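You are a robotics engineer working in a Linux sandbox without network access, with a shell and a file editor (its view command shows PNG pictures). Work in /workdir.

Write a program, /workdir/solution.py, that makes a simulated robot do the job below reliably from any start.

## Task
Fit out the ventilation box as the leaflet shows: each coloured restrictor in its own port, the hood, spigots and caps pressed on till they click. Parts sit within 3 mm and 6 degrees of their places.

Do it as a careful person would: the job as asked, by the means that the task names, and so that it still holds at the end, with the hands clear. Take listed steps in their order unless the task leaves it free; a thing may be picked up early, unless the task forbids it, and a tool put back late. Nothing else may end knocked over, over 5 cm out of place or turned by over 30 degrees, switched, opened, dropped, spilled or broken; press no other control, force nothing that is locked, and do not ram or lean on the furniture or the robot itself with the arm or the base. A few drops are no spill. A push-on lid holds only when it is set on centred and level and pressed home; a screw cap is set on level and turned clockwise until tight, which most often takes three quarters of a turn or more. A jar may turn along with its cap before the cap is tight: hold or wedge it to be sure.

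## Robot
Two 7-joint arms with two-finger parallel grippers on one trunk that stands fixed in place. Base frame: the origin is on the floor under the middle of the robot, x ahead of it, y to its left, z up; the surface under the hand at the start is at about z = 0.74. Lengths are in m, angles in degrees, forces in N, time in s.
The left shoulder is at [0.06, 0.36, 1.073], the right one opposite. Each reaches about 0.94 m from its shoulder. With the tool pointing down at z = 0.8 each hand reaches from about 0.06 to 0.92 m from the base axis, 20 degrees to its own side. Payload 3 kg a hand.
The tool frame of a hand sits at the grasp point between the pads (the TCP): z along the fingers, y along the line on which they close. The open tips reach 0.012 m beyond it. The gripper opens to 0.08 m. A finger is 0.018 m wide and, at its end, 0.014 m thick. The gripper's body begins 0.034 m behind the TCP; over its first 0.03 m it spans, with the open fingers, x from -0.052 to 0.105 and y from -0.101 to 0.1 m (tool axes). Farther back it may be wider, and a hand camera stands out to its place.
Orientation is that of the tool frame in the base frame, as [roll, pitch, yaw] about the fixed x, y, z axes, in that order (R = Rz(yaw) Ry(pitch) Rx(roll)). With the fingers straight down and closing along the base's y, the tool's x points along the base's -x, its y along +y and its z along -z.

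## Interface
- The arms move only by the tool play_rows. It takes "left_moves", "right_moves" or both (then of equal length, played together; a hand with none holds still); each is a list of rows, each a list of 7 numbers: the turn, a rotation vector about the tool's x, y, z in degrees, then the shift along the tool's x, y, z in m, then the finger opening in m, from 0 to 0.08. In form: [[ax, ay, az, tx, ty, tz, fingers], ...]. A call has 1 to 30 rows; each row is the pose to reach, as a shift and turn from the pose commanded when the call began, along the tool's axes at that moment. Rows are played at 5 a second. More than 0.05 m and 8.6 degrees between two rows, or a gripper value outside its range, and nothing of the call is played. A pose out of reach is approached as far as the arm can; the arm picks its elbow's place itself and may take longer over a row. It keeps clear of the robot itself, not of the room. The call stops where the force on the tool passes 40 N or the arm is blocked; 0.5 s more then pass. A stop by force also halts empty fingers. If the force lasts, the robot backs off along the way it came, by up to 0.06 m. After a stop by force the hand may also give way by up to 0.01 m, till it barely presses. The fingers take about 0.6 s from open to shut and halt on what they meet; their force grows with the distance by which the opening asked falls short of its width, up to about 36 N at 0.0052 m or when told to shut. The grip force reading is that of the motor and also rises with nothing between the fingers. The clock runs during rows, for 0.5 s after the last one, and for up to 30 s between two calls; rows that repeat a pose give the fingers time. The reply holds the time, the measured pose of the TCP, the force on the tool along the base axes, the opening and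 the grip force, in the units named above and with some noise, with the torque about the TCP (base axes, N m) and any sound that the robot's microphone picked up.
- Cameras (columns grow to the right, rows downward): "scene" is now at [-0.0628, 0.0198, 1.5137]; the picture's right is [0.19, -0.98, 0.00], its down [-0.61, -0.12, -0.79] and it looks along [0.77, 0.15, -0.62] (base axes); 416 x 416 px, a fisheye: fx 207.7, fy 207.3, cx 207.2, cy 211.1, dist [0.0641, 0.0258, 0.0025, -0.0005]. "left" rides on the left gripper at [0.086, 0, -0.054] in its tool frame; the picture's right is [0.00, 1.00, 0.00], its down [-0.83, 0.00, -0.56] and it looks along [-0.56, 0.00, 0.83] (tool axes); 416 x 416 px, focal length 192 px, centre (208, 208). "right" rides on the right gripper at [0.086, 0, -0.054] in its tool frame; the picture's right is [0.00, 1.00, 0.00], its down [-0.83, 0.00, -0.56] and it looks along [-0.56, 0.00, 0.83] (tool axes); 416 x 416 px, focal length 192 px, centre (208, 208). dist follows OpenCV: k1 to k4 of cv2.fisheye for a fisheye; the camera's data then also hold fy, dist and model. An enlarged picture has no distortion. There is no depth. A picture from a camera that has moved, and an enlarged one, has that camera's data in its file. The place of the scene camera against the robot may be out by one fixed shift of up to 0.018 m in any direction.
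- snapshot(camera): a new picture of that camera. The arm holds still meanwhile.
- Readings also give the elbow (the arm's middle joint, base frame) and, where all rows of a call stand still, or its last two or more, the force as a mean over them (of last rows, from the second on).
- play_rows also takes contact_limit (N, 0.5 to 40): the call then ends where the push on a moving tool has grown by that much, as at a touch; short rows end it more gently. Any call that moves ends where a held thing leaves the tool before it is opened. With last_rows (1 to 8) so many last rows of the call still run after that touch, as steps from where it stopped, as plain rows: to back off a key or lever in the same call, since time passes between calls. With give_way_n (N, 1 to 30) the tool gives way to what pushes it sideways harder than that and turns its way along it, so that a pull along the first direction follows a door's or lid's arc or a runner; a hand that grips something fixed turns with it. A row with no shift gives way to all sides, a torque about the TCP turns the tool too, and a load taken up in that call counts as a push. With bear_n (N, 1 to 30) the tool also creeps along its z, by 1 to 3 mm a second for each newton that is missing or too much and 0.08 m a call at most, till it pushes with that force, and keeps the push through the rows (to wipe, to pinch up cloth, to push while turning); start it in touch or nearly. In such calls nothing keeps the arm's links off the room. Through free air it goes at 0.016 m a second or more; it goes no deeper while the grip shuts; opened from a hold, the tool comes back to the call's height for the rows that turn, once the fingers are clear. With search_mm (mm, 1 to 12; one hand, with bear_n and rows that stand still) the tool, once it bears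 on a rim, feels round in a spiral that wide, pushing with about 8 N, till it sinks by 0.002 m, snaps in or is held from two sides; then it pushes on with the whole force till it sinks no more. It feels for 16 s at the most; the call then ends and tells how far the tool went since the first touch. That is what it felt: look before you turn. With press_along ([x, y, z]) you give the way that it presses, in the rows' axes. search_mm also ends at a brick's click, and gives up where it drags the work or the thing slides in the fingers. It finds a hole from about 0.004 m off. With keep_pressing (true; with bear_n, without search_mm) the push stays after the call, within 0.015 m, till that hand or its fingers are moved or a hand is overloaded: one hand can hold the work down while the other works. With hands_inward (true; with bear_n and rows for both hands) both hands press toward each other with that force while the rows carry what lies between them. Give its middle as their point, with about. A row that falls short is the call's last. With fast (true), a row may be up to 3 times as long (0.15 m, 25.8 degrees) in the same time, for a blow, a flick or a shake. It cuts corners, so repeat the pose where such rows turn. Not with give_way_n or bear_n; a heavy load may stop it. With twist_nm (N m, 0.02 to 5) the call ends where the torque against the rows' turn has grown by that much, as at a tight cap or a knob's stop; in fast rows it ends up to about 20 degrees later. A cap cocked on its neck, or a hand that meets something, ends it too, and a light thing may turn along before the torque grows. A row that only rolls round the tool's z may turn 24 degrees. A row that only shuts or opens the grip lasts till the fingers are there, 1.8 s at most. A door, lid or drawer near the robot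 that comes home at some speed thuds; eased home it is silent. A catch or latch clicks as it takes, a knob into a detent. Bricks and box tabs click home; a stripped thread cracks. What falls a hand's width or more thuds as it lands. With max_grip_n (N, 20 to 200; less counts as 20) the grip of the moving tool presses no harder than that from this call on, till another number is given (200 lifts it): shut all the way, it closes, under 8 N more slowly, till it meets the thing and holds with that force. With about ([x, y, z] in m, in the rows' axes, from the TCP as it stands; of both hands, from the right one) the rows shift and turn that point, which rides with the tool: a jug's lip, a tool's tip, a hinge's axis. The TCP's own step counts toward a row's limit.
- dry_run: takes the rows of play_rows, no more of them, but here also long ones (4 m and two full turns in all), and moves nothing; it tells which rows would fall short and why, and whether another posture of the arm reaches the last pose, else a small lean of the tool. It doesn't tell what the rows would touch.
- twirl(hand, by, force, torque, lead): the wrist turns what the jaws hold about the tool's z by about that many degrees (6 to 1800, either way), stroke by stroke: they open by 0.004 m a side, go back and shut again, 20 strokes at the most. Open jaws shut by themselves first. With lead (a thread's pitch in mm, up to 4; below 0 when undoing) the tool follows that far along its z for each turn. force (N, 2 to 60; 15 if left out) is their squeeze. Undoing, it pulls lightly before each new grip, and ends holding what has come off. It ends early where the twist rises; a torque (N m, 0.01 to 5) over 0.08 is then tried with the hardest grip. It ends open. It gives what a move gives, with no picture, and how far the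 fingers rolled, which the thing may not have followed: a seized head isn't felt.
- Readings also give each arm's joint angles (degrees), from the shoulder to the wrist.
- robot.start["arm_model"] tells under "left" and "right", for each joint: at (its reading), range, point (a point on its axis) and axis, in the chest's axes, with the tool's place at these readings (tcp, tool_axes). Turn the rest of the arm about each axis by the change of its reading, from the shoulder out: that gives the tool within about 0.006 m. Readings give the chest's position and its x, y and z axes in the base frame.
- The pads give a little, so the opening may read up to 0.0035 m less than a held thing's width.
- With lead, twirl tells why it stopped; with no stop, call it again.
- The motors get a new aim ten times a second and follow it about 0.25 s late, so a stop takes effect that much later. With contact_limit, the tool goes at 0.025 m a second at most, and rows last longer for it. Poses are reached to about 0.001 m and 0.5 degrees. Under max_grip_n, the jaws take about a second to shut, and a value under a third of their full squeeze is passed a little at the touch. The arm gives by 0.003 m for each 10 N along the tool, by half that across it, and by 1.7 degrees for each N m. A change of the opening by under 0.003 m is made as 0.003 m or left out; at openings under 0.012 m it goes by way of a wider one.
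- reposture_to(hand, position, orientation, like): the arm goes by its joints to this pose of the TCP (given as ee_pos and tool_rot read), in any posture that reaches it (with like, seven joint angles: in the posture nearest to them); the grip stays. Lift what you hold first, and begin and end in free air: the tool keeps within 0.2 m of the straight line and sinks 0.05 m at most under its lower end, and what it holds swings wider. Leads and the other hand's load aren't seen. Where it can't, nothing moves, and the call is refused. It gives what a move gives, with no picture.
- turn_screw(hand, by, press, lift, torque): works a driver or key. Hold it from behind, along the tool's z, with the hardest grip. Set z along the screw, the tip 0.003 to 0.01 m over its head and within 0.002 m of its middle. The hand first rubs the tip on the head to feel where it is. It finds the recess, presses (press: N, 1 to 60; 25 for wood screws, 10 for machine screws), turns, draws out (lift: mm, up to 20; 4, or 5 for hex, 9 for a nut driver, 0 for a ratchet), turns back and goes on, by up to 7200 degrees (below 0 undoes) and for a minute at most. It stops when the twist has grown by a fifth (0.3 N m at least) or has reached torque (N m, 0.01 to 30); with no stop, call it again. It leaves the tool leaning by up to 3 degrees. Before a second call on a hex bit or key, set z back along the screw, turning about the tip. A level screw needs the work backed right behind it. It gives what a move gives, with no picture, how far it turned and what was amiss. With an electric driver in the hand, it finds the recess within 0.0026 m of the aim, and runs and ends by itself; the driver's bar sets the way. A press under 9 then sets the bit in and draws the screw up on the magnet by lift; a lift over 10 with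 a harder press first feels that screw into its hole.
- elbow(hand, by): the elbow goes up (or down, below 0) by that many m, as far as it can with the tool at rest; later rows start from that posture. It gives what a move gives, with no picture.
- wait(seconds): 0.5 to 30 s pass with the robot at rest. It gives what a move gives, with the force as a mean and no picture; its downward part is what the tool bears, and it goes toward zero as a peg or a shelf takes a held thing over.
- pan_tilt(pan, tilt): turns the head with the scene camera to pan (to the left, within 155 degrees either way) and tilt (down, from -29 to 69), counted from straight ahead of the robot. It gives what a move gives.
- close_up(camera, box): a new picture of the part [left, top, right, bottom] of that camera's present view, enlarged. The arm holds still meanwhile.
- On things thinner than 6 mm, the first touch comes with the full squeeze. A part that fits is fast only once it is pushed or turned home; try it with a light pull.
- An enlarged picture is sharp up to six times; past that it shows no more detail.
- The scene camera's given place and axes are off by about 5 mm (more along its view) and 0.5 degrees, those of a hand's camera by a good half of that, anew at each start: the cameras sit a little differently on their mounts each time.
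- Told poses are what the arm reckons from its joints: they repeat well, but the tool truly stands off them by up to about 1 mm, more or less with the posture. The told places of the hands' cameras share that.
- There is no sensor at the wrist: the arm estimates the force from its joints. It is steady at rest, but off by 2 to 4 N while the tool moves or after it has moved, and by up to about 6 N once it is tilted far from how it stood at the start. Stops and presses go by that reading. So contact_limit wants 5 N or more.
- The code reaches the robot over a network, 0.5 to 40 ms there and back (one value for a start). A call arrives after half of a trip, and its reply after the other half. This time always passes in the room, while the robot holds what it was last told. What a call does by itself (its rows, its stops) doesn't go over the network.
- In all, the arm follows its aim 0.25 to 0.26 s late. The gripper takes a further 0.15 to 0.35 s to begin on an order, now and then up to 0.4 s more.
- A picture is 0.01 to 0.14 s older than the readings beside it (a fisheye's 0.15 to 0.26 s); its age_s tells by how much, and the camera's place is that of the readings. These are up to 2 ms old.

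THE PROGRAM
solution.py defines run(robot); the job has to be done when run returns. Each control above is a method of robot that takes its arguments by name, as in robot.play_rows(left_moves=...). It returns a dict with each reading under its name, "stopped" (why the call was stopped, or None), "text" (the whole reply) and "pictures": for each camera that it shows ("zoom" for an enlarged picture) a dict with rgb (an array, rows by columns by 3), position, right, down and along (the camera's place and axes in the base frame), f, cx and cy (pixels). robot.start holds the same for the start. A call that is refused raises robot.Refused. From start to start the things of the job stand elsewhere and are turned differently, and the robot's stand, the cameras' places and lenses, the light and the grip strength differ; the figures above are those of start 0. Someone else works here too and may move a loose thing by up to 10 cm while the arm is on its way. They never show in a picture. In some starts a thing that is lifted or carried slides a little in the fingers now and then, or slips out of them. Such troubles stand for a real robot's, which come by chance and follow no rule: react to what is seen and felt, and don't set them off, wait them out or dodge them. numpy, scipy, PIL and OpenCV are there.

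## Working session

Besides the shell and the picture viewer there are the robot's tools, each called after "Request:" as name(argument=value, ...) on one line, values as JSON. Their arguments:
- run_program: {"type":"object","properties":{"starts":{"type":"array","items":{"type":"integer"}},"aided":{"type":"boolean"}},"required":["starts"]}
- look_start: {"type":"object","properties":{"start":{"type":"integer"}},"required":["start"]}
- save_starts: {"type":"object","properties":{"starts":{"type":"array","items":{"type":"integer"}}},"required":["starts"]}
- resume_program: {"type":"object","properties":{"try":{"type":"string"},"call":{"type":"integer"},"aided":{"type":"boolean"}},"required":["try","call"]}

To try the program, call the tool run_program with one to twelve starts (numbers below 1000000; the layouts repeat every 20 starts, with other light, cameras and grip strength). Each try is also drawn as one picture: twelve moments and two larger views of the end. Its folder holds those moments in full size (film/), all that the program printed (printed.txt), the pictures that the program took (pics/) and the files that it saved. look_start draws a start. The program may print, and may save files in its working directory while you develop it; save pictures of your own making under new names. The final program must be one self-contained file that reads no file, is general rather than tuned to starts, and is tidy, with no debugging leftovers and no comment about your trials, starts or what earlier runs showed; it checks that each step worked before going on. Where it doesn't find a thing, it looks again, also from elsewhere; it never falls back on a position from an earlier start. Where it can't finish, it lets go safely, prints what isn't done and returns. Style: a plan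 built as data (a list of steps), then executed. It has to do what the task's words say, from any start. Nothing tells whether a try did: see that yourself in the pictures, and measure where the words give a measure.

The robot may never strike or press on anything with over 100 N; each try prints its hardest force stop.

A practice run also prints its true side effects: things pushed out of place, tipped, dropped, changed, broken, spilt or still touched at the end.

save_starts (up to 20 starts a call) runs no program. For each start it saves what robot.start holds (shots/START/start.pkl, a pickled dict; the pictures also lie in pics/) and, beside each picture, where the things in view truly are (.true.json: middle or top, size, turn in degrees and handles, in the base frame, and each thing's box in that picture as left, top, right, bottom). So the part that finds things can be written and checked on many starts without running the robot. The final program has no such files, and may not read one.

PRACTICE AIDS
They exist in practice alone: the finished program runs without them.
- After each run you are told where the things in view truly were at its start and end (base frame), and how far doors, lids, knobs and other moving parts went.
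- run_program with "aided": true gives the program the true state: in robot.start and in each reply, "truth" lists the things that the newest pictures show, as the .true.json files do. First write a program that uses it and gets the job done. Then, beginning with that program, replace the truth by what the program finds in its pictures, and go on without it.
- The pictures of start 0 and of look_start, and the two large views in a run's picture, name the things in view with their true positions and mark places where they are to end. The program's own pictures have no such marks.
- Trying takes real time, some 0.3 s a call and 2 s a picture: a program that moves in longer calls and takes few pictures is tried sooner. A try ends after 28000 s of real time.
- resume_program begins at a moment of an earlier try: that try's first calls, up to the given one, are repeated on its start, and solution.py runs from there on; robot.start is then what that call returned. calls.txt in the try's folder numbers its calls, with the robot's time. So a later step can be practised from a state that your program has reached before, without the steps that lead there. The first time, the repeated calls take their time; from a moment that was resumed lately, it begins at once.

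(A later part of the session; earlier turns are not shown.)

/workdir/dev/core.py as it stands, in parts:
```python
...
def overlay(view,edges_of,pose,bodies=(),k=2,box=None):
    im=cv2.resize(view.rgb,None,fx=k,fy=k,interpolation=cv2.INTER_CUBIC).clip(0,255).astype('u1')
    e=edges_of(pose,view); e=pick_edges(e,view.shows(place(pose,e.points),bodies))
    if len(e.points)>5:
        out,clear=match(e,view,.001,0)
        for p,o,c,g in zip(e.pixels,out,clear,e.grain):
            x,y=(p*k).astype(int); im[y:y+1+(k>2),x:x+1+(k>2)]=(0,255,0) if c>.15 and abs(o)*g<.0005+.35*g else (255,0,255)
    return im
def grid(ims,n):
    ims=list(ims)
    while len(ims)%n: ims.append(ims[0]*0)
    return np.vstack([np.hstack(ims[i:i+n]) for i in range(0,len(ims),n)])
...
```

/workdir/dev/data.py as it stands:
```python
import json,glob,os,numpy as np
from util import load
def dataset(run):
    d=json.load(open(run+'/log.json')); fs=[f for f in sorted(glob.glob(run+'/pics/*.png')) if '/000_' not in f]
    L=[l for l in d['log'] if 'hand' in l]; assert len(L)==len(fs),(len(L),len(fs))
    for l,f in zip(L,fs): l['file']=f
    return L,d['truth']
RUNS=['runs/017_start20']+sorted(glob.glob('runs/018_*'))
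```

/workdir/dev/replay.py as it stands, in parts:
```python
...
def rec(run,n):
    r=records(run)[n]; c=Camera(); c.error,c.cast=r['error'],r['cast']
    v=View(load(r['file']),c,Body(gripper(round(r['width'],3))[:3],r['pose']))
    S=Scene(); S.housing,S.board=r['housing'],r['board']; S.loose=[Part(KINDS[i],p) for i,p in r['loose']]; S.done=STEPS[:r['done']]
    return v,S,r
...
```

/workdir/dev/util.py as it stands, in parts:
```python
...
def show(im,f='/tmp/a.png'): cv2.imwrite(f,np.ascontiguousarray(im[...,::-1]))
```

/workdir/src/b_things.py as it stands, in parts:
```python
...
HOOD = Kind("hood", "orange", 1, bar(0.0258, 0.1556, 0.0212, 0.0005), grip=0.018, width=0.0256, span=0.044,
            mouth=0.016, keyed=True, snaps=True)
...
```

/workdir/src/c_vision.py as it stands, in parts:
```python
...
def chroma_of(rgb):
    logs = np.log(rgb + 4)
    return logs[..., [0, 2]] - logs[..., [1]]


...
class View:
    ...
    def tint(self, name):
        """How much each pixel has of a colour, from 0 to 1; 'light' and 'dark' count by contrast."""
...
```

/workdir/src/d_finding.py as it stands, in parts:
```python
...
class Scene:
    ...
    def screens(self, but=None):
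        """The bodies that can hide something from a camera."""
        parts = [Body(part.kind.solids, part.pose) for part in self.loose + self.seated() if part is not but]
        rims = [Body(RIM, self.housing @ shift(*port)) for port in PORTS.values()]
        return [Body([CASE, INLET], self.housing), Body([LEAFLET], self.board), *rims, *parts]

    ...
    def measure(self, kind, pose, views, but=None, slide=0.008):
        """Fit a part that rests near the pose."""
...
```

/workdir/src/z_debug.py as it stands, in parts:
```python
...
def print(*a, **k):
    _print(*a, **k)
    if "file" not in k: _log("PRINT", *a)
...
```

```bash
cd /workdir && cat src/f_planning.py src/z_debug.py
```

```text
# ---------------------------------------------------------------- choosing grips and ways

TRANSIT, HIGH = 0.94, 1.06      # heights of the TCP on its way: over the housing, and over the leaflet too
Choice = namedtuple("Choice", "cost hand part grip goal")


def grips_of(kind):
    """Poses of the TCP in a part's frame in which the part can be held, each with its cost, the plainest first."""
    angles, offsets = (range(0, 360, 10), [0]) if kind.round else ((90, 270), (0, -0.025, 0.025, -0.05, 0.05))
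    grips = [(abs(lean) / 12 + abs(offset) / 0.03,
              turn(z=angle) @ shift(offset, kind.aside, kind.grip + abs(lean) * 0.0001) @ turn(y=lean) @ DOWN)
             for angle in angles for offset in offsets for lean in (0, -14, 14, -26, 26)]
    return sorted(grips, key=lambda grip: grip[0])


def alike(kind, pose):
    """The poses in which a part fills the same place."""
    return [pose @ turn(z=angle) for angle in range(0, 360, 180 if kind.keyed else 10)]


class Planner:
    """Weighs poses of the hands in a scene that stands still."""

    def __init__(self, scene):
        self.scene = scene
        self.known = {}

    def cost(self, hand, pose, opening, but=None):
        """How awkward a pose is; infinite if it is out of reach or the gripper would touch something."""
        if not (hand.reaches(pose) and hand.reaches(at_height(pose, TRANSIT))):
            return np.inf
        key = (pose.round(5) + 0.0).tobytes(), opening
            gaps = self.scene.gaps(place(pose, gripper_skin(opening)), but)
            self.known[key] = np.exp(-gaps / 0.004).sum() if gaps.min() > 0.001 else np.inf
        return self.known[key] + 0.2 * (hand.twist(pose) / TWIST) ** 4 + 0.3 * (hand.stretch(pose) / REACH) ** 20

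    def placing(self, hand, kind, grip, target, but=None, start=None):
        """The cost and the pose of the part with which the hand best sets it at the target."""
        def cost(pose):
            turning = 0 if start is None else abs(hand.twist(pose @ grip) - hand.twist(start))
            return self.cost(hand, pose @ grip, kind.span, but) + turning / 2000
        return min(((cost(pose), pose) for pose in alike(kind, target)), key=lambda pair: pair[0])

    def taking(self, hand, part, target, bound=np.inf):
        """The best way for a hand to take a part and set it at the target, if there is a target."""
        best = Choice(bound, hand, part, None, None)
        for cost, grip in grips_of(part.kind):
            if cost >= best.cost:
                break
            pose = part.pose @ grip
            cost += self.cost(hand, pose, part.kind.span, part) + abs(hand.twist(pose) - hand.twist(hand.pose)) / 2000
            if cost < best.cost:
                more, goal = (0, None) if target is None else self.placing(hand, part.kind, grip, target, part)
                if cost + more < best.cost:
                    best = Choice(cost + more, hand, part, grip, goal)
        return best

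    def free_spots(self, hands, kind, near, but=None):
        """Poses on the board with room for a part that all the hands reach, the nearest first."""
        spots = place(self.scene.board, lattice((-0.215, 0.22), (-0.38, 0.39), 0, 0.02)).reshape(-1, 3)
        spots = [shift(*spot) for spot in spots[norm(spots - near, axis=1).argsort()]]
        room = circle(kind.size[1] / 2 + 0.03, 0.004, 16)
        room = np.vstack([room, room * (0.5, 0.5, 1), room + (0, 0, 0.05)])
        for spot in spots:
            if all(0.25 < hand.stretch(at_height(spot, TRANSIT) @ DOWN) < REACH - 0.03 for hand in hands):
                if self.scene.gaps(place(spot, room), but).min() > 0.003:
                    yield spot

    def way(self, hand, goal):
        """The corners of a way to the goal that keeps clear of everything."""
        if norm((goal - hand.pose)[:2, 3]) < 0.015 and abs(hand.twist(goal) - hand.twist(hand.pose)) < 12:
            return [goal]
        skin = hand.skin(hand.opening)[::3]
        for height in (TRANSIT, HIGH):
            start, end = (at_height(pose, max(height, pose[2, 3])) for pose in (hand.pose, goal))
            if all(self.scene.gaps(place(pose, skin)).min() > 0.012 for pose in hand.line(start, end)):
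                break
        corners = [hand.pose, start, end, goal]
        return [pose for last, pose in zip(corners, corners[1:]) if not np.allclose(last, pose, atol=0.002)] or [goal]


# ---- debug tail
import json, time as _time, traceback, pickle
_LOG = open("log.txt", "w"); _V = []; _S = {"clock": 0, "truth": [], "n": 0}
np.set_printoptions(precision=1, suppress=True, linewidth=200)
def _log(*a): print("%6.1f" % _S["clock"], *a, file=_LOG, flush=True)
def _d(a, b):
    s = step_of(inv(a) @ b); return np.r_[s[:3] * 1000, np.degrees(s[3:])]
def _wrap(cls, name):
    def deco(f):
        old = getattr(cls, name); setattr(cls, name, lambda *a, **k: f(old, *a, **k))
    return deco
_print = print
def print(*a, **k):
    _print(*a, **k)
    if "file" not in k: _log("PRINT", *a)
class _Robot:
    def __init__(s, r): s.r = r; s.start = r.start; s.Refused = r.Refused
    def __getattr__(s, n):
        def call(**k):
            _S["n"] += 1
            r = getattr(s.r, n)(**k); _S["clock"] = r.get("clock", _S["clock"])
            if r.get("truth"): _S["truth"] = r["truth"]
            if r.get("heard") or r.get("stopped"): _log("   #%d" % _S["n"], "heard", r.get("heard"), "stopped", str(r.get("stopped"))[:90])
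            for h in ("left", "right"):
                if h + "_joint angles" in r: _S[h] = r[h + "_joint angles"]
            return r
        return call
_fit = fit
def fit(*a, **k):
    f = _fit(*a, **k); _S["fit"] = f; return f
@_wrap(Hand, "look")
def _(old, h, points=None):
    v = old(h, points); j = _S["job"]; sc = j.scene
    _V.append(dict(n=_S["n"], hand=h.side, pose=h.pose, width=h.width, error=h.camera.error, cast=h.camera.cast, held=h.held and KINDS.index(h.held), grip=h.grip,
                   housing=sc.housing, board=sc.board, loose=[(KINDS.index(p.kind), p.pose) for p in sc.loose], done=len(sc.done), truth=_S["truth"], by=traceback.extract_stack()[-3].name))
    pickle.dump(_V, open("views.pkl", "wb")); return v
def _near(kind, pose):
    c = place(pose, (0, 0, kind.size[2] / 2)); t = [np.array(t["centre"]) for t in _S["truth"] if kind.name.split()[0] in t["name"] and ("hood" in t["name"]) == (kind is HOOD)]
    return (c - min(t, key=lambda p: norm(p - c))) * 1000 if t else ""
@_wrap(Scene, "measure")
def _(old, sc, kind, pose, view, but=None, slide=0.008):
    f = old(sc, kind, pose, view, but, slide)
    if but is not None: _log("  #%d measure %.2f/%.2f" % (_S["n"], f.support, f.length), (f.pose - pose)[:3, 3] * 1000, "slant %.0f" % slant(f.pose), "vs truth", _near(kind, f.pose))
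    return f
@_wrap(Scene, "discover")
def _(old, sc, views):
    n = len(sc.loose); old(sc, views); _log("  #%d discover" % _S["n"], [p.kind.name[:3] for p in sc.loose[n:]], "missing", [k.name[:3] for k in KINDS if sc.missing(k)])
@_wrap(Scene, "track")
def _(old, sc, views, name):
    a = sc.housing @ shift(*PLACES[name]); ok = old(sc, views, name); f = _S["fit"]
    _log("  #%d track %.2f/%.2f" % (_S["n"], f.support, f.length), _d(a, f.pose @ shift(*PLACES[name])), "z %.1f" % ((sc.housing[2, 3] - DECK) * 1000)); return ok
@_wrap(Job, "measure_grip")
def _(old, j, h, view):
    a = h.grip
    try: old(j, h, view)
    finally:
        f = _fit(partial(part_edges, h.held), h.load().pose, [view], (1e-5,) * 3 + (1e-3,) * 3, slide=0.001)
        h.held and _log("  #%d grip %.2f/%.2f" % (_S["n"], f.support, f.length), _d(inv(h.grip) @ a, np.eye(4)) * -1, "w %.4f" % h.width, "vs truth", _near(h.held, h.load().pose))
@_wrap(Job, "take")
def _(old, j, c, target):
    _log(" #%d take" % _S["n"], c.hand.side, "cost %.1f lean %.0f" % (c.cost, slant(c.grip)), np.round(c.part.pose[:3, 3] * 1000), "relay" if target is None else ""); old(j, c, target)
    _log("  w %.4f twist %.0f" % (c.hand.width, c.hand.twist(c.hand.pose)), "q", np.round(_S[c.hand.side]).astype(int))
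@_wrap(Job, "sits")
def _(old, j, h, step):
    good = old(j, h, step); f = _S["fit"]; seat = j.scene.housing @ seat_of(step)
    t = [t for t in _S["truth"] if step.kind.name.split()[0] in t["name"] and norm(t["centre"][:2] - seat[:2, 3]) < .02]
    _log("  #%d sits %.2f/%.2f" % (_S["n"], f.support, f.length), _d(seat, f.pose), good, "vs truth", _near(step.kind, f.pose), "yaw %.0f" % wrap(t[0]["yaw"] - heading(seat[:, 0]), 180) if t and step.kind.keyed else ""); return good
@_wrap(Job, "bring_nearer")
def _(old, j):
    a = j.scene.housing; o = j.overreach(a); old(j); _log("nearer %.1f -> %.1f" % (o * 1000, j.overreach(j.scene.housing) * 1000), _d(a, j.scene.housing))
@_wrap(Job, "line_up")
def _(old, j, h, step):
    _S["goal"] = old(j, h, step); return _S["goal"]
@_wrap(Job, "calibrate")
def _(old, j, h):
    v = old(j, h); _log("cal", h.side, len(v), _d(np.eye(4), h.camera.error), j.scene.housing[:2, 3] * 1000); return v
@_wrap(Job, "carry_out")
def _(old, j, step):
    _log("STEP #%d" % _S["n"], step.kind.name, step.place); return old(j, step)
@_wrap(Hand, "feel")
def _(old, h, goal, limit=7):
    a = (h.pose - goal)[:2, 3] * 1000; r = old(h, goal, limit); _log("  #%d feel from" % _S["n"], a, "to", (h.pose - goal)[:3, 3] * 1000, "F", h.force); return r
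@_wrap(Hand, "press")
def _(old, h, *a, **k):
    p = h.pose; play = h.play; t = []
    def rec(*a, **k): play(*a, **k); t.append("%s%s" % (h.force.round(), ((h.pose - p)[2, 3] * 1000).round(1)))
    h.play = rec
    try: r = old(h, *a, **k)
    finally: del h.play
    _log("  #%d press" % _S["n"], r, " ".join(t).replace(". ", " ").replace(".]", "]")); return r
@_wrap(Job, "__init__")
def _(old, j, robot): _S["job"] = j; old(j, robot)
_run = run
def run(robot):
    t = _time.process_time()
    try: _run(_Robot(robot))
    except Exception: _log(traceback.format_exc()); _print("CRASH", traceback.format_exc()[-300:])
    _log("END cpu %.0f" % (_time.process_time() - t), "done", len(_S["job"].scene.done))
```

```bash
cd /workdir && cat src/g_job.py
```

```text
# ---------------------------------------------------------------- the job

ATTEMPTS = 8


class Job:
    def __init__(self, robot):
        self.hands = [Hand(robot, "left"), Hand(robot, "right")]
        self.scene = Scene()
        self.busy = self.hands[0]       # the hand that was last sent somewhere

    # ------------------------------------------------------------ getting about

    def go(self, hand, goal):
        self.busy = hand
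        for other in self.hands:
            if other is not hand:
                self.park(other)
        for corner in Planner(self.scene).way(hand, goal):
            hand.move(corner)

    def park(self, hand):
        if norm((hand.pose - hand.rest)[:3, 3]) > 0.02:
            for corner in Planner(self.scene).way(hand, hand.rest):
                hand.move(corner)

    # ------------------------------------------------------------ looking round

    def survey(self):
        """Find the housing and the board, calibrate the cameras on the housing, and find the parts."""
        scene, views = self.scene, []
        for x, spread in ((0.42, 0.0), (0.64, 0.0), (0.53, 0.08), (0.72, 0.06)):
            for hand, y in zip(self.hands, (0.33, -0.22)):
                hand.move(shift(x, y + hand.sign * spread, 1.06) @ turn(y=10) @ DOWN)
                views.append(hand.look())
                hand.camera.balance([view for view in views if view.camera is hand.camera])
            if len(views) >= 4:
                for view in views:
                    view.tints.clear()
                scene.housing = find_housing(views)
                scene.board = None if scene.housing is None else find_board(views, scene.housing)
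                if scene.board is not None:
                    break
        else:
            raise Trouble("the housing and its board were not found")
        for hand in reversed(self.hands):
            views += self.calibrate(hand)
        board = find_board(views, scene.housing)
        scene.board = scene.board if board is None else board
        scene.discover(views)
        self.search(KINDS)

    def calibrate(self, hand):
        away = (self.scene.housing[:3, 3] - hand.shoulder) * (1, 1, 0)
        spot = at_height(shift(*hand.shoulder + unit(away) * min(norm(away), 0.75)), 1.0)
        views = []
        for angle in (85, 0, -85, -40, 40):
            self.go(hand, spot @ turn(z=heading(away) + hand.sign * angle) @ DOWN)
            views.append(hand.look())
            housing = calibrate(hand.camera, views, self.scene.housing) if len(views) >= 3 else None
            if housing is not None:
                self.scene.housing = housing
                return views
        raise Trouble(f"the {hand.side} camera could not be calibrated")

    def vantages(self, near):
        """Poses of the hands from which to look over the board, those nearest to a point first."""
        spots = place(self.scene.board, lattice((-0.2, 0.2), (-0.42, 0.43), 0, 0.28)).reshape(-1, 3)
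        for spot in [near, *sorted(spots, key=lambda spot: norm(spot - near))]:
            hand = min(self.hands, key=lambda hand: norm(spot - hand.shoulder))
            away = (spot - hand.shoulder) * (1, 1, 0)
            over = hand.shoulder + unit(away) * np.clip(norm(away), 0.3, 0.75)
            yield hand, at_height(shift(*over), 1.04) @ turn(z=heading(away)) @ turn(y=10) @ DOWN

    def search(self, kinds, near=None):
        """Look from one place after another until no part of these kinds is missing."""
        for hand, pose in self.vantages(self.scene.board[:3, 3] if near is None else near):
            if not any(map(self.scene.missing, kinds)):
                return
            hand.opening = OPEN
            self.go(hand, pose)
            self.scene.discover([hand.look()])

    def find_housing_again(self, hand):
        """Look for the housing from high up, after it was not where it had been."""
        seated = [Body(step.kind.solids, seat_of(step)) for step in self.scene.done]
        views = []
        for angle in (0, 60, -60):
            spot = at_height(shift(*hand.pose[:3, 3] + 0.03 * unit(hand.shoulder - hand.pose[:3, 3])), HIGH)
            self.go(hand, spot @ turn(z=hand.bearing(spot) + angle) @ DOWN)
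            views.append(hand.look())
            housing = find_housing(views, seated)
            if housing is not None:
                self.scene.housing = housing
                return
        raise Trouble("the housing was not found")

    # ------------------------------------------------------------ taking parts

    def aim(self, step):
        """Where the part of a step is let go."""
        return self.scene.housing @ seat_of(step) @ shift(z=step.kind.drop)

    def choose(self, kind, target):
        planner, best = Planner(self.scene), Choice(np.inf, None, None, None, None)
        for hand in sorted(self.hands, key=lambda hand: hand is not self.busy):
            for part in self.scene.loose:
                if part.kind is kind:
                    choice = planner.taking(hand, part, target, best.cost - 0.05)
                    best = best if choice.grip is None else choice
        return best

    def take(self, choice, target):
        """Look at the chosen part from close by, then grip it and lift it."""
        hand, part, kind = choice.hand, choice.part, choice.part.kind
        hand.opening = kind.span
        for _ in range(3):
            stands = [shift(z=0.10) @ part.pose @ choice.grip]
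            overhead = at_height(shift(*(part.pose - stands[0] @ MOUNT)[:3, 3]) @ stands[0], TRANSIT)
            if kind.round and kind.keyed and hand.reaches(overhead):
                stands.insert(0, overhead)
            views = []
            for stand in stands:
                self.go(hand, stand)
                views.append(hand.look(place(part.pose, kind.hull.corners)))
            found = self.scene.measure(kind, part.pose, views, part)
            if found.support < 0.55 or found.length < 0.06:
                self.scene.loose.remove(part)
                self.scene.discover([hand.look()])
                raise Trouble(f"the {kind.name} is not where it was")
            part.pose = found.pose
            choice = Planner(self.scene).taking(hand, part, target)
            if choice.grip is None:
                raise Trouble(f"the {kind.name} cannot be taken as planned")
            if norm((part.pose @ choice.grip - hand.pose)[:2, 3]) < 0.015:
                break

        def above(height):
            return part.pose @ shift(z=height) @ choice.grip

        clear = kind.size[2] - kind.grip + 0.020
        self.go(hand, above(clear))
        hand.settle(above(clear), 0.0008)
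        if hand.feel(above(0)) > 0.003:
            hand.move(above(0.05))
            raise Trouble(f"the fingers met something on their way to the {kind.name}")
        hand.set_fingers(0.0)
        if abs(hand.width - kind.width) > 0.002:
            hand.set_fingers(kind.span)
            hand.move(above(0.05))
            raise Trouble(f"the fingers did not close on the {kind.name}")
        hand.held, hand.grip = kind, inv(part.pose) @ hand.pose
        self.scene.loose.remove(part)
        hand.move(above(0.03), 0.015)

    def put_down(self, hand, hands, near):
        """Stand the held part on a free spot of the board that the hands reach."""
        kind, planner = hand.held, Planner(self.scene)
        for spot in itertools.islice(planner.free_spots(hands, kind, near), 60):
            options = [planner.placing(hand, kind, hand.grip, spot @ turn(z=yaw), start=hand.pose)
                       for yaw in ((0, 90) if kind.keyed else (0,))]
            cost, goal = min(options, key=lambda option: option[0])
            if cost < 1.5:
                break
        else:
            raise Trouble(f"there is no room to put the {kind.name} down")
        self.go(hand, shift(z=0.05) @ goal @ hand.grip)
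        self.measure_grip(hand, hand.look(place(hand.pose @ inv(hand.grip), kind.hull.corners)))
        hand.move(shift(z=0.012) @ goal @ hand.grip)
        hand.feel(shift(z=-0.004) @ goal @ hand.grip, 5)
        self.let_go(hand)
        self.scene.loose.append(Part(kind, goal))

    def let_go(self, hand):
        kind, hand.held = hand.held, None
        hand.set_fingers(kind.span)
        hand.move(shift(z=0.035) @ hand.pose, 0.015)

    def fetch(self, step):
        """Get a part for the step into a hand that can set it in; by way of the board if need be."""
        target = self.aim(step)
        self.search([step.kind], self.busy.pose[:3, 3])
        choice = self.choose(step.kind, target)
        if choice.grip is None:
            first = self.choose(step.kind, None)
            if first.grip is None:
                raise Trouble(f"no {step.kind.name} can be taken")
            second = min(self.hands, key=lambda hand: norm(target[:3, 3] - hand.shoulder))
            self.take(first, None)
            self.put_down(first.hand, [first.hand, second], target[:3, 3])
            choice = self.choose(step.kind, target)
            if choice.grip is None:
                raise Trouble(f"the {step.kind.name} cannot be brought to its place")
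        self.take(choice, target)
        return choice.hand

    # ------------------------------------------------------------ setting parts in

    def measure_grip(self, hand, view):
        """Measure how the held part sits in the fingers."""
        kind, edges_of = hand.held, partial(part_edges, hand.held)
        expected = hand.pose @ inv(hand.grip)
        best = fit(edges_of, expected, [view], (0.002, 0.002, 0.0015, 1, 1.5, 0.7), slide=0.004, about=hand.grip)
        if best.support < 0.75:
            slid = max((fit(edges_of, expected, [view], (0.008, 0.002, 0.008, 2, 20, 1), about=hand.grip,
                            start=hand.pose @ turn(y=angle) @ inv(hand.grip)) for angle in range(-36, 37, 12)),
                       key=lambda found: found.support)
            best = slid if slid.support > best.support + 0.1 else best
        if best.support < 0.4:
            raise Trouble(f"the {kind.name} could not be measured in the fingers")
        hand.grip = inv(best.pose) @ hand.pose

    def plan_placing(self, hand, step):
        cost, goal = Planner(self.scene).placing(hand, step.kind, hand.grip, self.aim(step), start=hand.pose)
        if cost == np.inf:
            raise Trouble(f"the {step.kind.name} cannot be set in as it is held")
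        return inv(self.aim(step)) @ goal

    def look_past_load(self, hand):
        """A whole picture, in which the held part is measured and then counts as being in the way."""
        view = hand.look()
        self.measure_grip(hand, view)
        view.screens = [hand.load()]
        return view

    def line_up(self, hand, step):
        """Hold the part over its place and measure both. Returns the TCP's pose for letting it go."""
        kind, scene = step.kind, self.scene
        for _ in range(3):
            self.go(hand, at_height(self.aim(step) @ self.plan_placing(hand, step) @ hand.grip, TRANSIT))
            from_above = self.look_past_load(hand)
            if scene.track([from_above], step.place):
                break
            self.find_housing_again(hand)
        else:
            raise Trouble("the housing could not be measured")
        spin, hover = self.plan_placing(hand, step), shift(z=kind.travel + 0.018)
        for _ in range(3):
            self.go(hand, hover @ self.aim(step) @ spin @ hand.grip)
            view = self.look_past_load(hand)
            self.measure_grip(hand, hand.look(place(hand.load().pose, kind.hull.corners)))
            if not scene.track([from_above, view], step.place):
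                raise Trouble("the housing could not be measured")
            goal = self.aim(step) @ spin @ hand.grip
            miss = step_of(inv(hover @ goal) @ hand.pose)
            if norm(miss[:3]) < 0.005 and np.degrees(norm(miss[3:])) < 5:
                break
        return goal

    def set_in(self, hand, step):
        """Lower the held part into its place, and press it home if it snaps."""
        kind = step.kind
        for _ in range(3):
            goal = self.line_up(hand, step)
            hand.snapped = False
            hand.settle(shift(z=kind.travel + 0.003) @ goal)
            hand.feel(shift(z=-0.003 * kind.snaps) @ goal)
            if (hand.pose - goal)[2, 3] < min(0.005, kind.travel - 0.0005):
                if not kind.snaps or kind is CAP or hand.press():
                    self.let_go(hand)
                    return
            hand.move(shift(z=kind.travel + 0.018) @ goal, 0.015)
        raise Trouble(f"the {kind.name} does not go into its place")

    def push_home(self, hand, step):
        """Push the part that lies at its place down with the fingertips."""
        kind, planner = step.kind, Planner(self.scene)
        opening = 0.053 if kind is SEAL else 0.0
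        top = self.scene.housing @ seat_of(step) @ shift(z=kind.size[2])
        poses = [top @ turn(z=angle) @ turn(y=lean) @ DOWN @ shift(z=-0.012)
                 for angle in range(0, 360, 10) for lean in (0, -14, 14)]
        pose = min(poses, key=lambda pose: planner.cost(hand, shift(z=0.003) @ pose, opening) + slant(pose) / 12
                   + abs(hand.twist(pose) - hand.twist(hand.pose)) / 500)
        clear = shift(z=kind.mouth - kind.seat + 0.004)
        hand.set_fingers(opening)
        self.go(hand, clear @ pose)
        hand.settle(clear @ pose, 0.0006)
        hand.feel(shift(z=-0.004 if kind.snaps else 0.001) @ pose, 7 if kind.snaps else 12)
        if kind.snaps:
            hand.press()
        hand.move(shift(z=0.02) @ clear @ pose, 0.015)
        hand.set_fingers(kind.span)

    def sits(self, hand, step):
        """Whether the part is seen to sit in its place."""
        kind, seat = step.kind, self.scene.housing @ seat_of(step)
        view = hand.look(place(seat, kind.hull.corners))
        found = fit(partial(part_edges, kind), seat, [view], (0.002, 0.002, 0.001, 2, 2, 4), self.scene.screens(), 0.003)
        miss = step_of(inv(seat) @ found.pose)
        return found.support > 0.55 and norm(miss[:3]) < 0.003 and np.degrees(norm(miss[3:5])) < 5

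    def see_home(self, hand, step):
        """Make sure that the part that was let go is in its place, and has snapped if it should."""
        kind = step.kind
        for _ in range(3):
            if (hand.snapped or not kind.snaps) and self.sits(hand, step):
                return
            self.push_home(hand, step)
        if not (hand.snapped or (not kind.snaps and self.sits(hand, step))):
            raise Trouble(f"the {kind.name} does not sit in its place")

    # ------------------------------------------------------------ bringing the housing within reach

    def overreach(self, housing):
        """By how much the farthest place of the housing is beyond the hands' comfortable reach."""
        return max(min(hand.stretch(at_height(housing @ shift(*spot), TRANSIT) @ DOWN) for hand in self.hands)
                   for spot in PLACES.values()) - REACH + 0.003

    def bring_nearer(self):
        """Slide the housing a little, by a pair of its collars, if a place on it is out of reach."""
        scene = self.scene
        if self.overreach(scene.housing) < 0:
            return
        walls = np.vstack([CASE.skin(0.01), INLET.skin(0.01)])
        others = [Body([LEAFLET], scene.board), *(Body([part.kind.hull], part.pose) for part in scene.loose)]

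        def cost(slide):
            points = place(slide @ scene.housing, walls)
            gap = min(body.solids[0].distance(place(inv(body.pose), points)).min() for body in others)
            return 1000 * max(0, self.overreach(slide @ scene.housing) + 0.003) + np.exp(-gap / 0.003) + 50 * norm(slide[:2, 3])

        slide = min((shift(*spot) for spot in lattice((-0.04, 0.041), (-0.04, 0.041), 0, 0.004).reshape(-1, 3)
                     if norm(spot) < 0.043), key=cost)
        planner = Planner(scene)
        holds = [(hand, shift(x, 0, 0.014) @ turn(z=yaw) @ DOWN)
                 for hand in self.hands for x in (-0.035, 0.050, 0.135) for yaw in (0, 180)]
        hand, hold = min(holds, key=lambda pair: 10 * abs(pair[1][0, 3])
                         + planner.cost(pair[0], shift(z=0.012) @ scene.housing @ pair[1], 0.074))
        hand.opening = 0.074
        self.go(hand, at_height(scene.housing @ hold, TRANSIT))
        if not scene.track([hand.look()], "study"):
            raise Trouble("the housing is not where it was")
        self.go(hand, shift(z=0.012) @ scene.housing @ hold)
        if hand.feel(scene.housing @ hold) > 0.003:
            raise Trouble("the fingers do not go into the ports")
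        hand.set_fingers(0.0)
        before = hand.pose
        hand.move(slide @ hand.pose, 0.004)
        scene.housing = hand.pose @ inv(before) @ scene.housing
        hand.set_fingers(0.074)
        hand.move(at_height(hand.pose, TRANSIT), 0.02)
        if not scene.track([hand.look()], "study"):
            self.find_housing_again(hand)

    # ------------------------------------------------------------ the steps

    def carry_out(self, step):
        for _ in range(ATTEMPTS):
            try:
                if self.busy.held:
                    self.put_down(self.busy, [self.busy], self.busy.pose[:3, 3])
                hand = self.fetch(step)
                self.set_in(hand, step)
                self.see_home(hand, step)
                self.scene.done.append(step)
                return True
            except Trouble as trouble:
                print(f"{step.kind.name} for {step.place}: {trouble}")
        return False


def run(robot):
    job = Job(robot)
    job.survey()
    job.bring_nearer()
    for step in STEPS:
        if not job.carry_out(step):
            break
    for hand in job.hands:
        job.park(hand)
```

```bash
cd /workdir && ls runs | tail -30; cat runs/020_start43/log.txt | cut -c1-220 | head -70; cat dev/replay.py
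```

```text
008_start11
009_start0
010_start0
011_start0
012_start0
013_start0
014_start0
015_start0
015_start23
015_start32
015_start35
015_start47
015_start51
015_start62
015_start73
016_start23
017_start20
018_start32
018_start35
018_start43
018_start47
018_start51
018_start62
018_start73
018_start84
019_start73
020_start20
020_start35
020_start43
020_start51
  22.9 cal right 4 [ 0.2 -2.8 -4.  -0.2  0.1  0.1] [783. 246.]
  37.7 cal left 3 [-0.5  0.8  1.1  0.1  0.2  0.1] [781.8 245.5]
  37.7   #24 discover ['fil', 'hoo', 'gre', 'yel', 'yel', 'red', 'spi', 'spi', 'spi', 'spi', 'sea', 'sea', 'sea', 'sea', 'cap', 'cap'] missing []
  70.6   #26 track 0.84/1.20 [ 0.   0.1  0.1  0.   0.  -0.1] z 0.1
  73.1   #28 feel from [-0.1  0.2] to [0.4 0.5 0.4] F [ 0.2 -0.3 -0.4]
  81.1   #33 track 0.86/1.18 [-0.7  0.1 -0.2 -0.  -0.4  0.8] z 0.2
  81.1 nearer 45.7 -> 10.1 [ 33.4 -13.    0.2  -0.   -0.    1.1]
  81.1 STEP #33 filter slot
  81.1  #33 take left cost 2.5 lean 14 [652. 380. 749.] 
  85.0   #36 measure 0.98/0.31 [-4.1 -1.5  0.2] slant 1 vs truth [-0.7  0.3  0.1]
  88.4   #39 feel from [0.7 0.4] to [-0.4 -0.3 -0. ] F [ 0.9  0.8 -1.2]
  90.9   w 0.0114 twist 45 q [-14  24  10 128 -12  16   8]
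  95.5   #44 grip 0.87/0.16 [ 0.7 -0.5  1.6  0.3 -0.7 -0.1] w 0.0114 vs truth [-0.4 -0.2 -1.5]
  95.5   #44 track 0.58/0.81 [ 0.  -0.1 -0.8  0.1  0.  -0.1] z -0.6
  96.5   #46 grip 0.89/0.16 [ 0.2 -0.1 -0.1 -0.2 -0.1 -0.2] w 0.0114 vs truth [-0.4  0.4 -1.6]
  96.5   #47 grip 0.86/0.16 [-0.  -0.1  0.4 -0.   0.2  0. ] w 0.0114 vs truth [-0.5  0.4 -1.9]
  96.5   #47 track 0.57/1.48 [ 0.1 -0.1 -0.   0.1  0.   0. ] z -0.6
 101.8   #50 feel from [-0.1 -0.2] to [ 0.4  0.4 -0.3] F [ 2.2 -1.1 -0.5]
 104.2   #53 sits 1.00/0.23 [-0.6  2.4 -2.1  1.7  0.3  0.1] False vs truth [-0.8 -1.3 -2.7] yaw 0
 113.1   #59 feel from [0.1 0.1] to [0.5 0.7 1.8] F [-0.8  0.8  3.4]
 116.3   #62 sits 1.00/0.16 [-0.4 -0.2  0.1  0.2  0.1 -0. ] True vs truth [-1.1  0.3 -0.5] yaw 0
 116.3 STEP #62 hood slot
 116.3  #62 take left cost 2.2 lean 14 [553. 451. 749.] 
 122.2   #66 measure 0.49/0.36 [-1.9 -0.8 -0.6] slant 0 vs truth [-0.1  0.2  0.2]
 122.2   #67 discover [] missing ['hoo']
 122.2 PRINT hood for slot: the hood is not where it was
 129.6   #71 discover ['hoo'] missing []
 129.6  #71 take left cost 2.2 lean 14 [550. 450. 749.] 
 136.9   #75 measure 0.48/0.36 [ 0.3 -0.  -0.2] slant 0 vs truth [-0.5  0.2  0.3]
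 136.9   #76 discover [] missing ['hoo']
 136.9 PRINT hood for slot: the hood is not where it was
 144.3   #80 discover ['hoo'] missing []
 144.3  #80 take left cost 2.2 lean 14 [551. 450. 749.] 
 151.5   #84 measure 0.52/0.36 [-0.3 -0.3 -0.2] slant 0 vs truth [-0.4  0.1  0.3]
 151.5   #85 discover [] missing ['hoo']
 151.5 PRINT hood for slot: the hood is not where it was
 158.6   #89 discover ['hoo'] missing []
 158.6  #89 take left cost 2.2 lean 14 [551. 450. 749.] 
 165.9   #93 measure 0.50/0.36 [-0.4  0.  -0.3] slant 0 vs truth [-0.6  0.6  0.2]
 165.9   #94 discover [] missing ['hoo']
 165.9 PRINT hood for slot: the hood is not where it was
 173.1   #98 discover ['hoo'] missing []
 173.1  #98 take left cost 2.2 lean 14 [550. 450. 749.] 
 180.6   #102 measure 0.50/0.36 [ 0.3 -0.2 -0.2] slant 0 vs truth [-0.3  0.3  0.2]
 180.6   #103 discover [] missing ['hoo']
 180.6 PRINT hood for slot: the hood is not where it was
 188.3   #107 discover ['hoo'] missing []
 188.3  #107 take left cost 2.2 lean 14 [551. 450. 749.] 
 195.5   #111 measure 0.50/0.36 [ 0.4  0.  -0.3] slant 0 vs truth [0.  0.2 0.2]
 195.5   #112 discover [] missing ['hoo']
 195.5 PRINT hood for slot: the hood is not where it was
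 202.7   #116 discover ['hoo'] missing []
 202.7  #116 take left cost 2.2 lean 14 [551. 450. 749.] 
 210.0   #120 measure 0.53/0.36 [ 0.1 -0.2 -0.4] slant 1 vs truth [-0.3 -0.   0.2]
 210.0   #121 discover [] missing ['hoo']
 210.0 PRINT hood for slot: the hood is not where it was
 217.4   #125 discover ['hoo'] missing []
 217.4  #125 take left cost 2.2 lean 14 [550. 450. 749.] 
 224.8   #129 measure 0.50/0.36 [ 0.3 -0.3 -0.4] slant 0 vs truth [-0.4 -0.   0.2]
 224.8   #130 discover [] missing ['hoo']
 224.8 PRINT hood for slot: the hood is not where it was
 231.3 END cpu 41 done 1
import sys; sys.path.insert(0,'/workdir/dev')
from core import *
import pickle
def rundir(run): return run if '/' in run else sorted(glob.glob('/workdir/runs/'+run+'*'))[0]
_C={}
def records(run):
    run=rundir(run)
    if run not in _C:
        R=pickle.load(open(run+'/views.pkl','rb')); fs=sorted([f for f in glob.glob(run+'/pics/*.png') if '/000_' not in f],key=lambda f:int(os.path.basename(f).split('_')[0]))
        for r,f in zip(R,fs): r['file']=f
        _C[run]={r['n']:r for r in R if 'file' in r}
    return _C[run]
def rec(run,n):
    r=records(run)[n]; c=Camera(); c.error,c.cast=r['error'],r['cast']
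    v=View(load(r['file']),c,Body(gripper(round(r['width'],3))[:3],r['pose']))
    S=Scene(); S.housing,S.board=r['housing'],r['board']; S.loose=[Part(KINDS[i],p) for i,p in r['loose']]; S.done=STEPS[:r['done']]
    return v,S,r
if __name__=='__main__':
    ims=[]
    for a in sys.argv[3:]:
        run,n=(a.split(':') if ':' in a else (sys.argv[1],a))
        R=records(run); n=min(R,key=lambda k:abs(k-int(n))); im=cv2.resize(load(R[n]['file'])['rgb'],(416,416)); cv2.putText(im,str(n),(3,15),0,.5,(255,255,0)); ims.append(im)
    s=float(os.environ.get('SC',.75)); show(cv2.resize(grid(ims,int(sys.argv[2])),None,fx=s,fy=s,interpolation=cv2.INTER_AREA))
```

```bash
cd /workdir && cat dev/core.py; cat > /tmp/t20.py <<'E'
import sys; sys.path.insert(0,'/workdir/dev')
from replay import *
v,S,r=rec('020_start43',66)
p=[p for p in S.loose if p.kind is HOOD][0]
f=S.measure(HOOD,p.pose,[v],p)
print(f.support)
import inspect; print(inspect.signature(overlay))
E
python /tmp/t20.py
```

```text
import glob,json,sys,os,time
sys.path.insert(0,'/workdir/dev')
for _f in sorted(glob.glob('/workdir/src/[a-y]_*.py')): exec(compile(open(_f).read(),_f,'exec'))
from util import load, show
from data import dataset, RUNS
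np.set_printoptions(precision=2,suppress=True,linewidth=170)
def tool_pose(l):
    T=shift(*l['pos']); T[:3,:3]=Rotation.from_euler('xyz',l['rot'],degrees=True).as_matrix(); return T
def views_of(run):
    L,T=dataset(run); cams={h:Camera() for h in('left','right')}
    for l in L: l['view']=View(load(l['file']),cams[l['hand']],Body(gripper(0.08)[:3],tool_pose(l)))
    for h in cams: cams[h].balance([l['view'] for l in L if l['hand']==h and l['tag']=='over'])
    return L,T,cams
def kind_of(t):
    n=t['name']
    for k in KINDS:
        if (k.name.split()[0] in n) if 'restr' in k.name else n.endswith(k.name): return k
def true_housing(T):
    t=[t for t in T if 'housing' in t['name']][0]; return shift(*t['centre'][:2],DECK)@turn(z=t['yaw'])
def true_pose(t):
    return shift(*t['centre'])@turn(z=t['yaw'])@shift(z=-t['size'][2]/2)
def overlay(view,edges_of,pose,bodies=(),k=2,box=None):
    im=cv2.resize(view.rgb,None,fx=k,fy=k,interpolation=cv2.INTER_CUBIC).clip(0,255).astype('u1')
    e=edges_of(pose,view); e=pick_edges(e,view.shows(place(pose,e.points),bodies))
    if len(e.points)>5:
        out,clear=match(e,view,.001,0)
        for p,o,c,g in zip(e.pixels,out,clear,e.grain):
            x,y=(p*k).astype(int); im[y:y+1+(k>2),x:x+1+(k>2)]=(0,255,0) if c>.15 and abs(o)*g<.0005+.35*g else (255,0,255)
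    return im
def grid(ims,n):
    ims=list(ims)
    while len(ims)%n: ims.append(ims[0]*0)
    return np.vstack([np.hstack(ims[i:i+n]) for i in range(0,len(ims),n)])
def calibrated(run):
    import pickle
    L,T,cams=views_of(run); f=run+'/cal.pkl'
    if os.path.exists(f): H,e=pickle.load(open(f,'rb'))
    else:
        H=[calibrate(cams[h],[l['view'] for l in L if l['tag']=='cal' and l['hand']==h],true_housing(T)) for h in cams]; print([(x-true_housing(T))[:2,3]*1000 for x in H]); H=H[0]; e={h:c.error for h,c in cams.items()}; pickle.dump((H,e),open(f,'wb'))
    for h in cams: cams[h].error=e[h]
    return L,T,cams,H
0.48578811369509045
(view, edges_of, pose, bodies=(), k=2, box=None)
```

```bash
cd /workdir && cat > /tmp/t20.py <<'E'
import sys; sys.path.insert(0,'/workdir/dev')
from replay import *
v,S,r=rec('020_start43',66)
p=[p for p in S.loose if p.kind is HOOD][0]
f=S.measure(HOOD,p.pose,[v],p)
a=overlay(v,partial(part_edges,HOOD),f.pose,S.screens(p),k=1)
v2,S2,r2=rec('020_start43',44)
b=overlay(v2,housing_edges,S2.housing,[],k=1)
print(v.camera.cast)
t=np.dstack([v.tint('orange')]*3)*255
show(grid([a,t.astype('u1'),b],3))
print(v.rgb[200:216:4,200:216:4].round(), chroma_of(v.rgb)[208,208]-v.camera.cast)
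E
python /tmp/t20.py
```

```text
[ 0.01 -0.02]
[[[212. 104.  61.]
  [214. 105.  62.]
  [213. 105.  60.]
  [214. 104.  60.]]

 [[213. 105.  63.]
  [213. 105.  62.]
  [214. 104.  62.]
  [214. 105.  61.]]

 [[213. 106.  64.]
  [214. 106.  63.]
  [214. 106.  63.]
  [215. 106.  62.]]

 [[214. 107.  66.]
  [214. 107.  64.]
  [215. 107.  64.]
  [215. 106.  64.]]] [ 0.68 -0.47]
```

View /tmp/a.png

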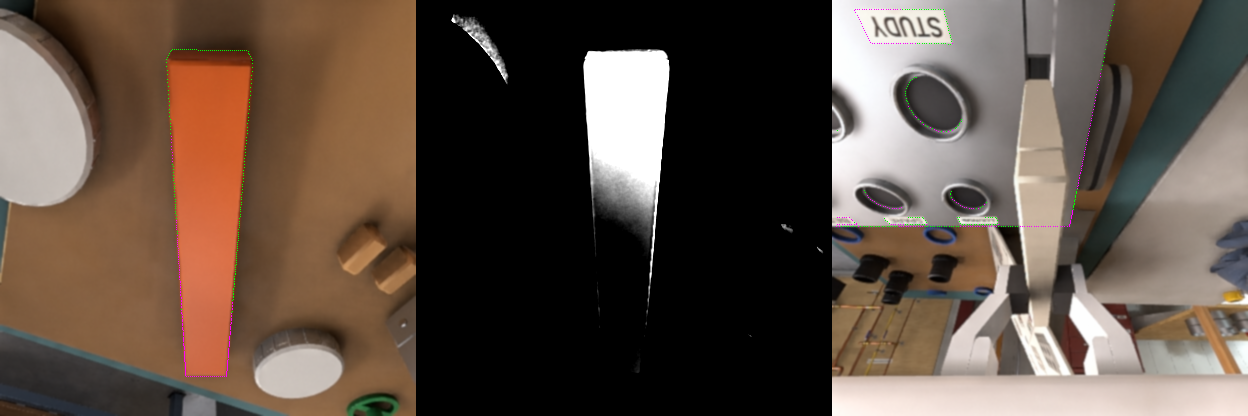

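```bash
cd /workdir && grep -v -e ' grip 0.[789]' -e ' grip 1' runs/020_start35/log.txt | cut -c1-200 | awk 'NR>8' | grep -n -e STEP -e PRINT -e heard -e END | cut -c1-150 | head -70
```

```text
9:  94.3 STEP #51 hood slot
16: 115.1    #68 heard None stopped stopped in row 5 (left hand): the force on the tool changed by as much as was asked; the c
21: 126.3    #81 heard None stopped stopped in row 5 (left hand): the force on the tool changed by as much as was asked; the c
26: 140.4    #98 heard None stopped stopped in row 5 (left hand): the force on the tool changed by as much as was asked; the c
29: 146.8 PRINT hood for slot: the hood does not go into its place
30: 153.3    #110 heard None stopped stopped in row 4 (left hand): the force on the tool changed by as much as was asked; the c
38: 171.6    #130 heard None stopped stopped in row 3 (left hand): the force on the tool changed by as much as was asked; the c
42: 177.6    #138 heard None stopped stopped in row 5 (left hand): the force on the tool changed by as much as was asked; the c
44: 179.8    #140 heard snap stopped None
47: 183.4 STEP #144 green restrictor lounge
56: 208.3 STEP #169 yellow restrictor bed 1
65: 236.9 STEP #198 yellow restrictor bed 2
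74: 264.1 STEP #224 red restrictor study
83: 286.9 STEP #249 spigot lounge
91: 307.7    #267 heard None stopped stopped in row 4 (left hand): the force on the tool changed by as much as was asked; the c
93: 309.9    #269 heard snap stopped None
96: 314.2 STEP #273 spigot bed 1
103: 339.6    #295 heard None stopped stopped in row 4 (left hand): the force on the tool changed by as much as was asked; the c
105: 343.0    #298 heard snap stopped None
108: 346.3 STEP #302 spigot bed 2
116: 367.4    #320 heard None stopped stopped in row 4 (left hand): the force on the tool changed by as much as was asked; the c
118: 370.7    #323 heard snap stopped None
121: 374.5 STEP #327 spigot study
130: 400.1    #348 heard None stopped stopped in row 4 (left hand): the force on the tool changed by as much as was asked; the c
132: 403.4    #351 heard snap stopped None
135: 406.9 STEP #355 seal lounge
144: 428.5 STEP #375 seal bed 1
153: 456.7 STEP #398 seal bed 2
158: 472.6    #409 heard thud stopped stopped in row 7 (left hand): the held thing left the tool; the commanded pose is now the 
159: 472.6 PRINT seal for bed 2: the seal slipped out of the fingers
171: 521.0 STEP #446 seal study
183: 565.1 STEP #483 cap spare 1
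193: 597.6    #509 heard None stopped stopped in row 3 (left hand): the force on the tool changed by as much as was asked; the c
197: 607.6    #522 heard None stopped stopped in row 3 (left hand): the force on the tool changed by as much as was asked; the c
199: 617.9    #531 heard None stopped stopped in row 3 (left hand): the force on the tool changed by as much as was asked; the c
202: 631.8    #543 heard None stopped stopped in row 2 (left hand): the force on the tool changed by as much as was asked; the c
205: 647.5    #557 heard None stopped stopped in row 2 (left hand): the force on the tool changed by as much as was asked; the c
208: 656.6 PRINT cap for spare 1: the cap does not sit in its place
225: 714.3 PRINT cap for spare 1: the left hand fell short
226: 721.5    #609 heard None stopped stopped in row 3 (left hand): the force on the tool changed by as much as was asked; the c
243: 780.2    #652 heard None stopped stopped in row 2 (left hand): the force on the tool changed by as much as was asked; the c
246: 782.2 PRINT cap for spare 1: the cap cannot be set in as it is held
247: 782.2 PRINT cap for spare 1: there is no room to put the cap down
248: 782.2 PRINT cap for spare 1: there is no room to put the cap down
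249: 782.2 PRINT cap for spare 1: there is no room to put the cap down
250: 782.2 PRINT cap for spare 1: there is no room to put the cap down
251: 782.2 PRINT cap for spare 1: there is no room to put the cap down
252: 816.3 END cpu 116 done 14
```

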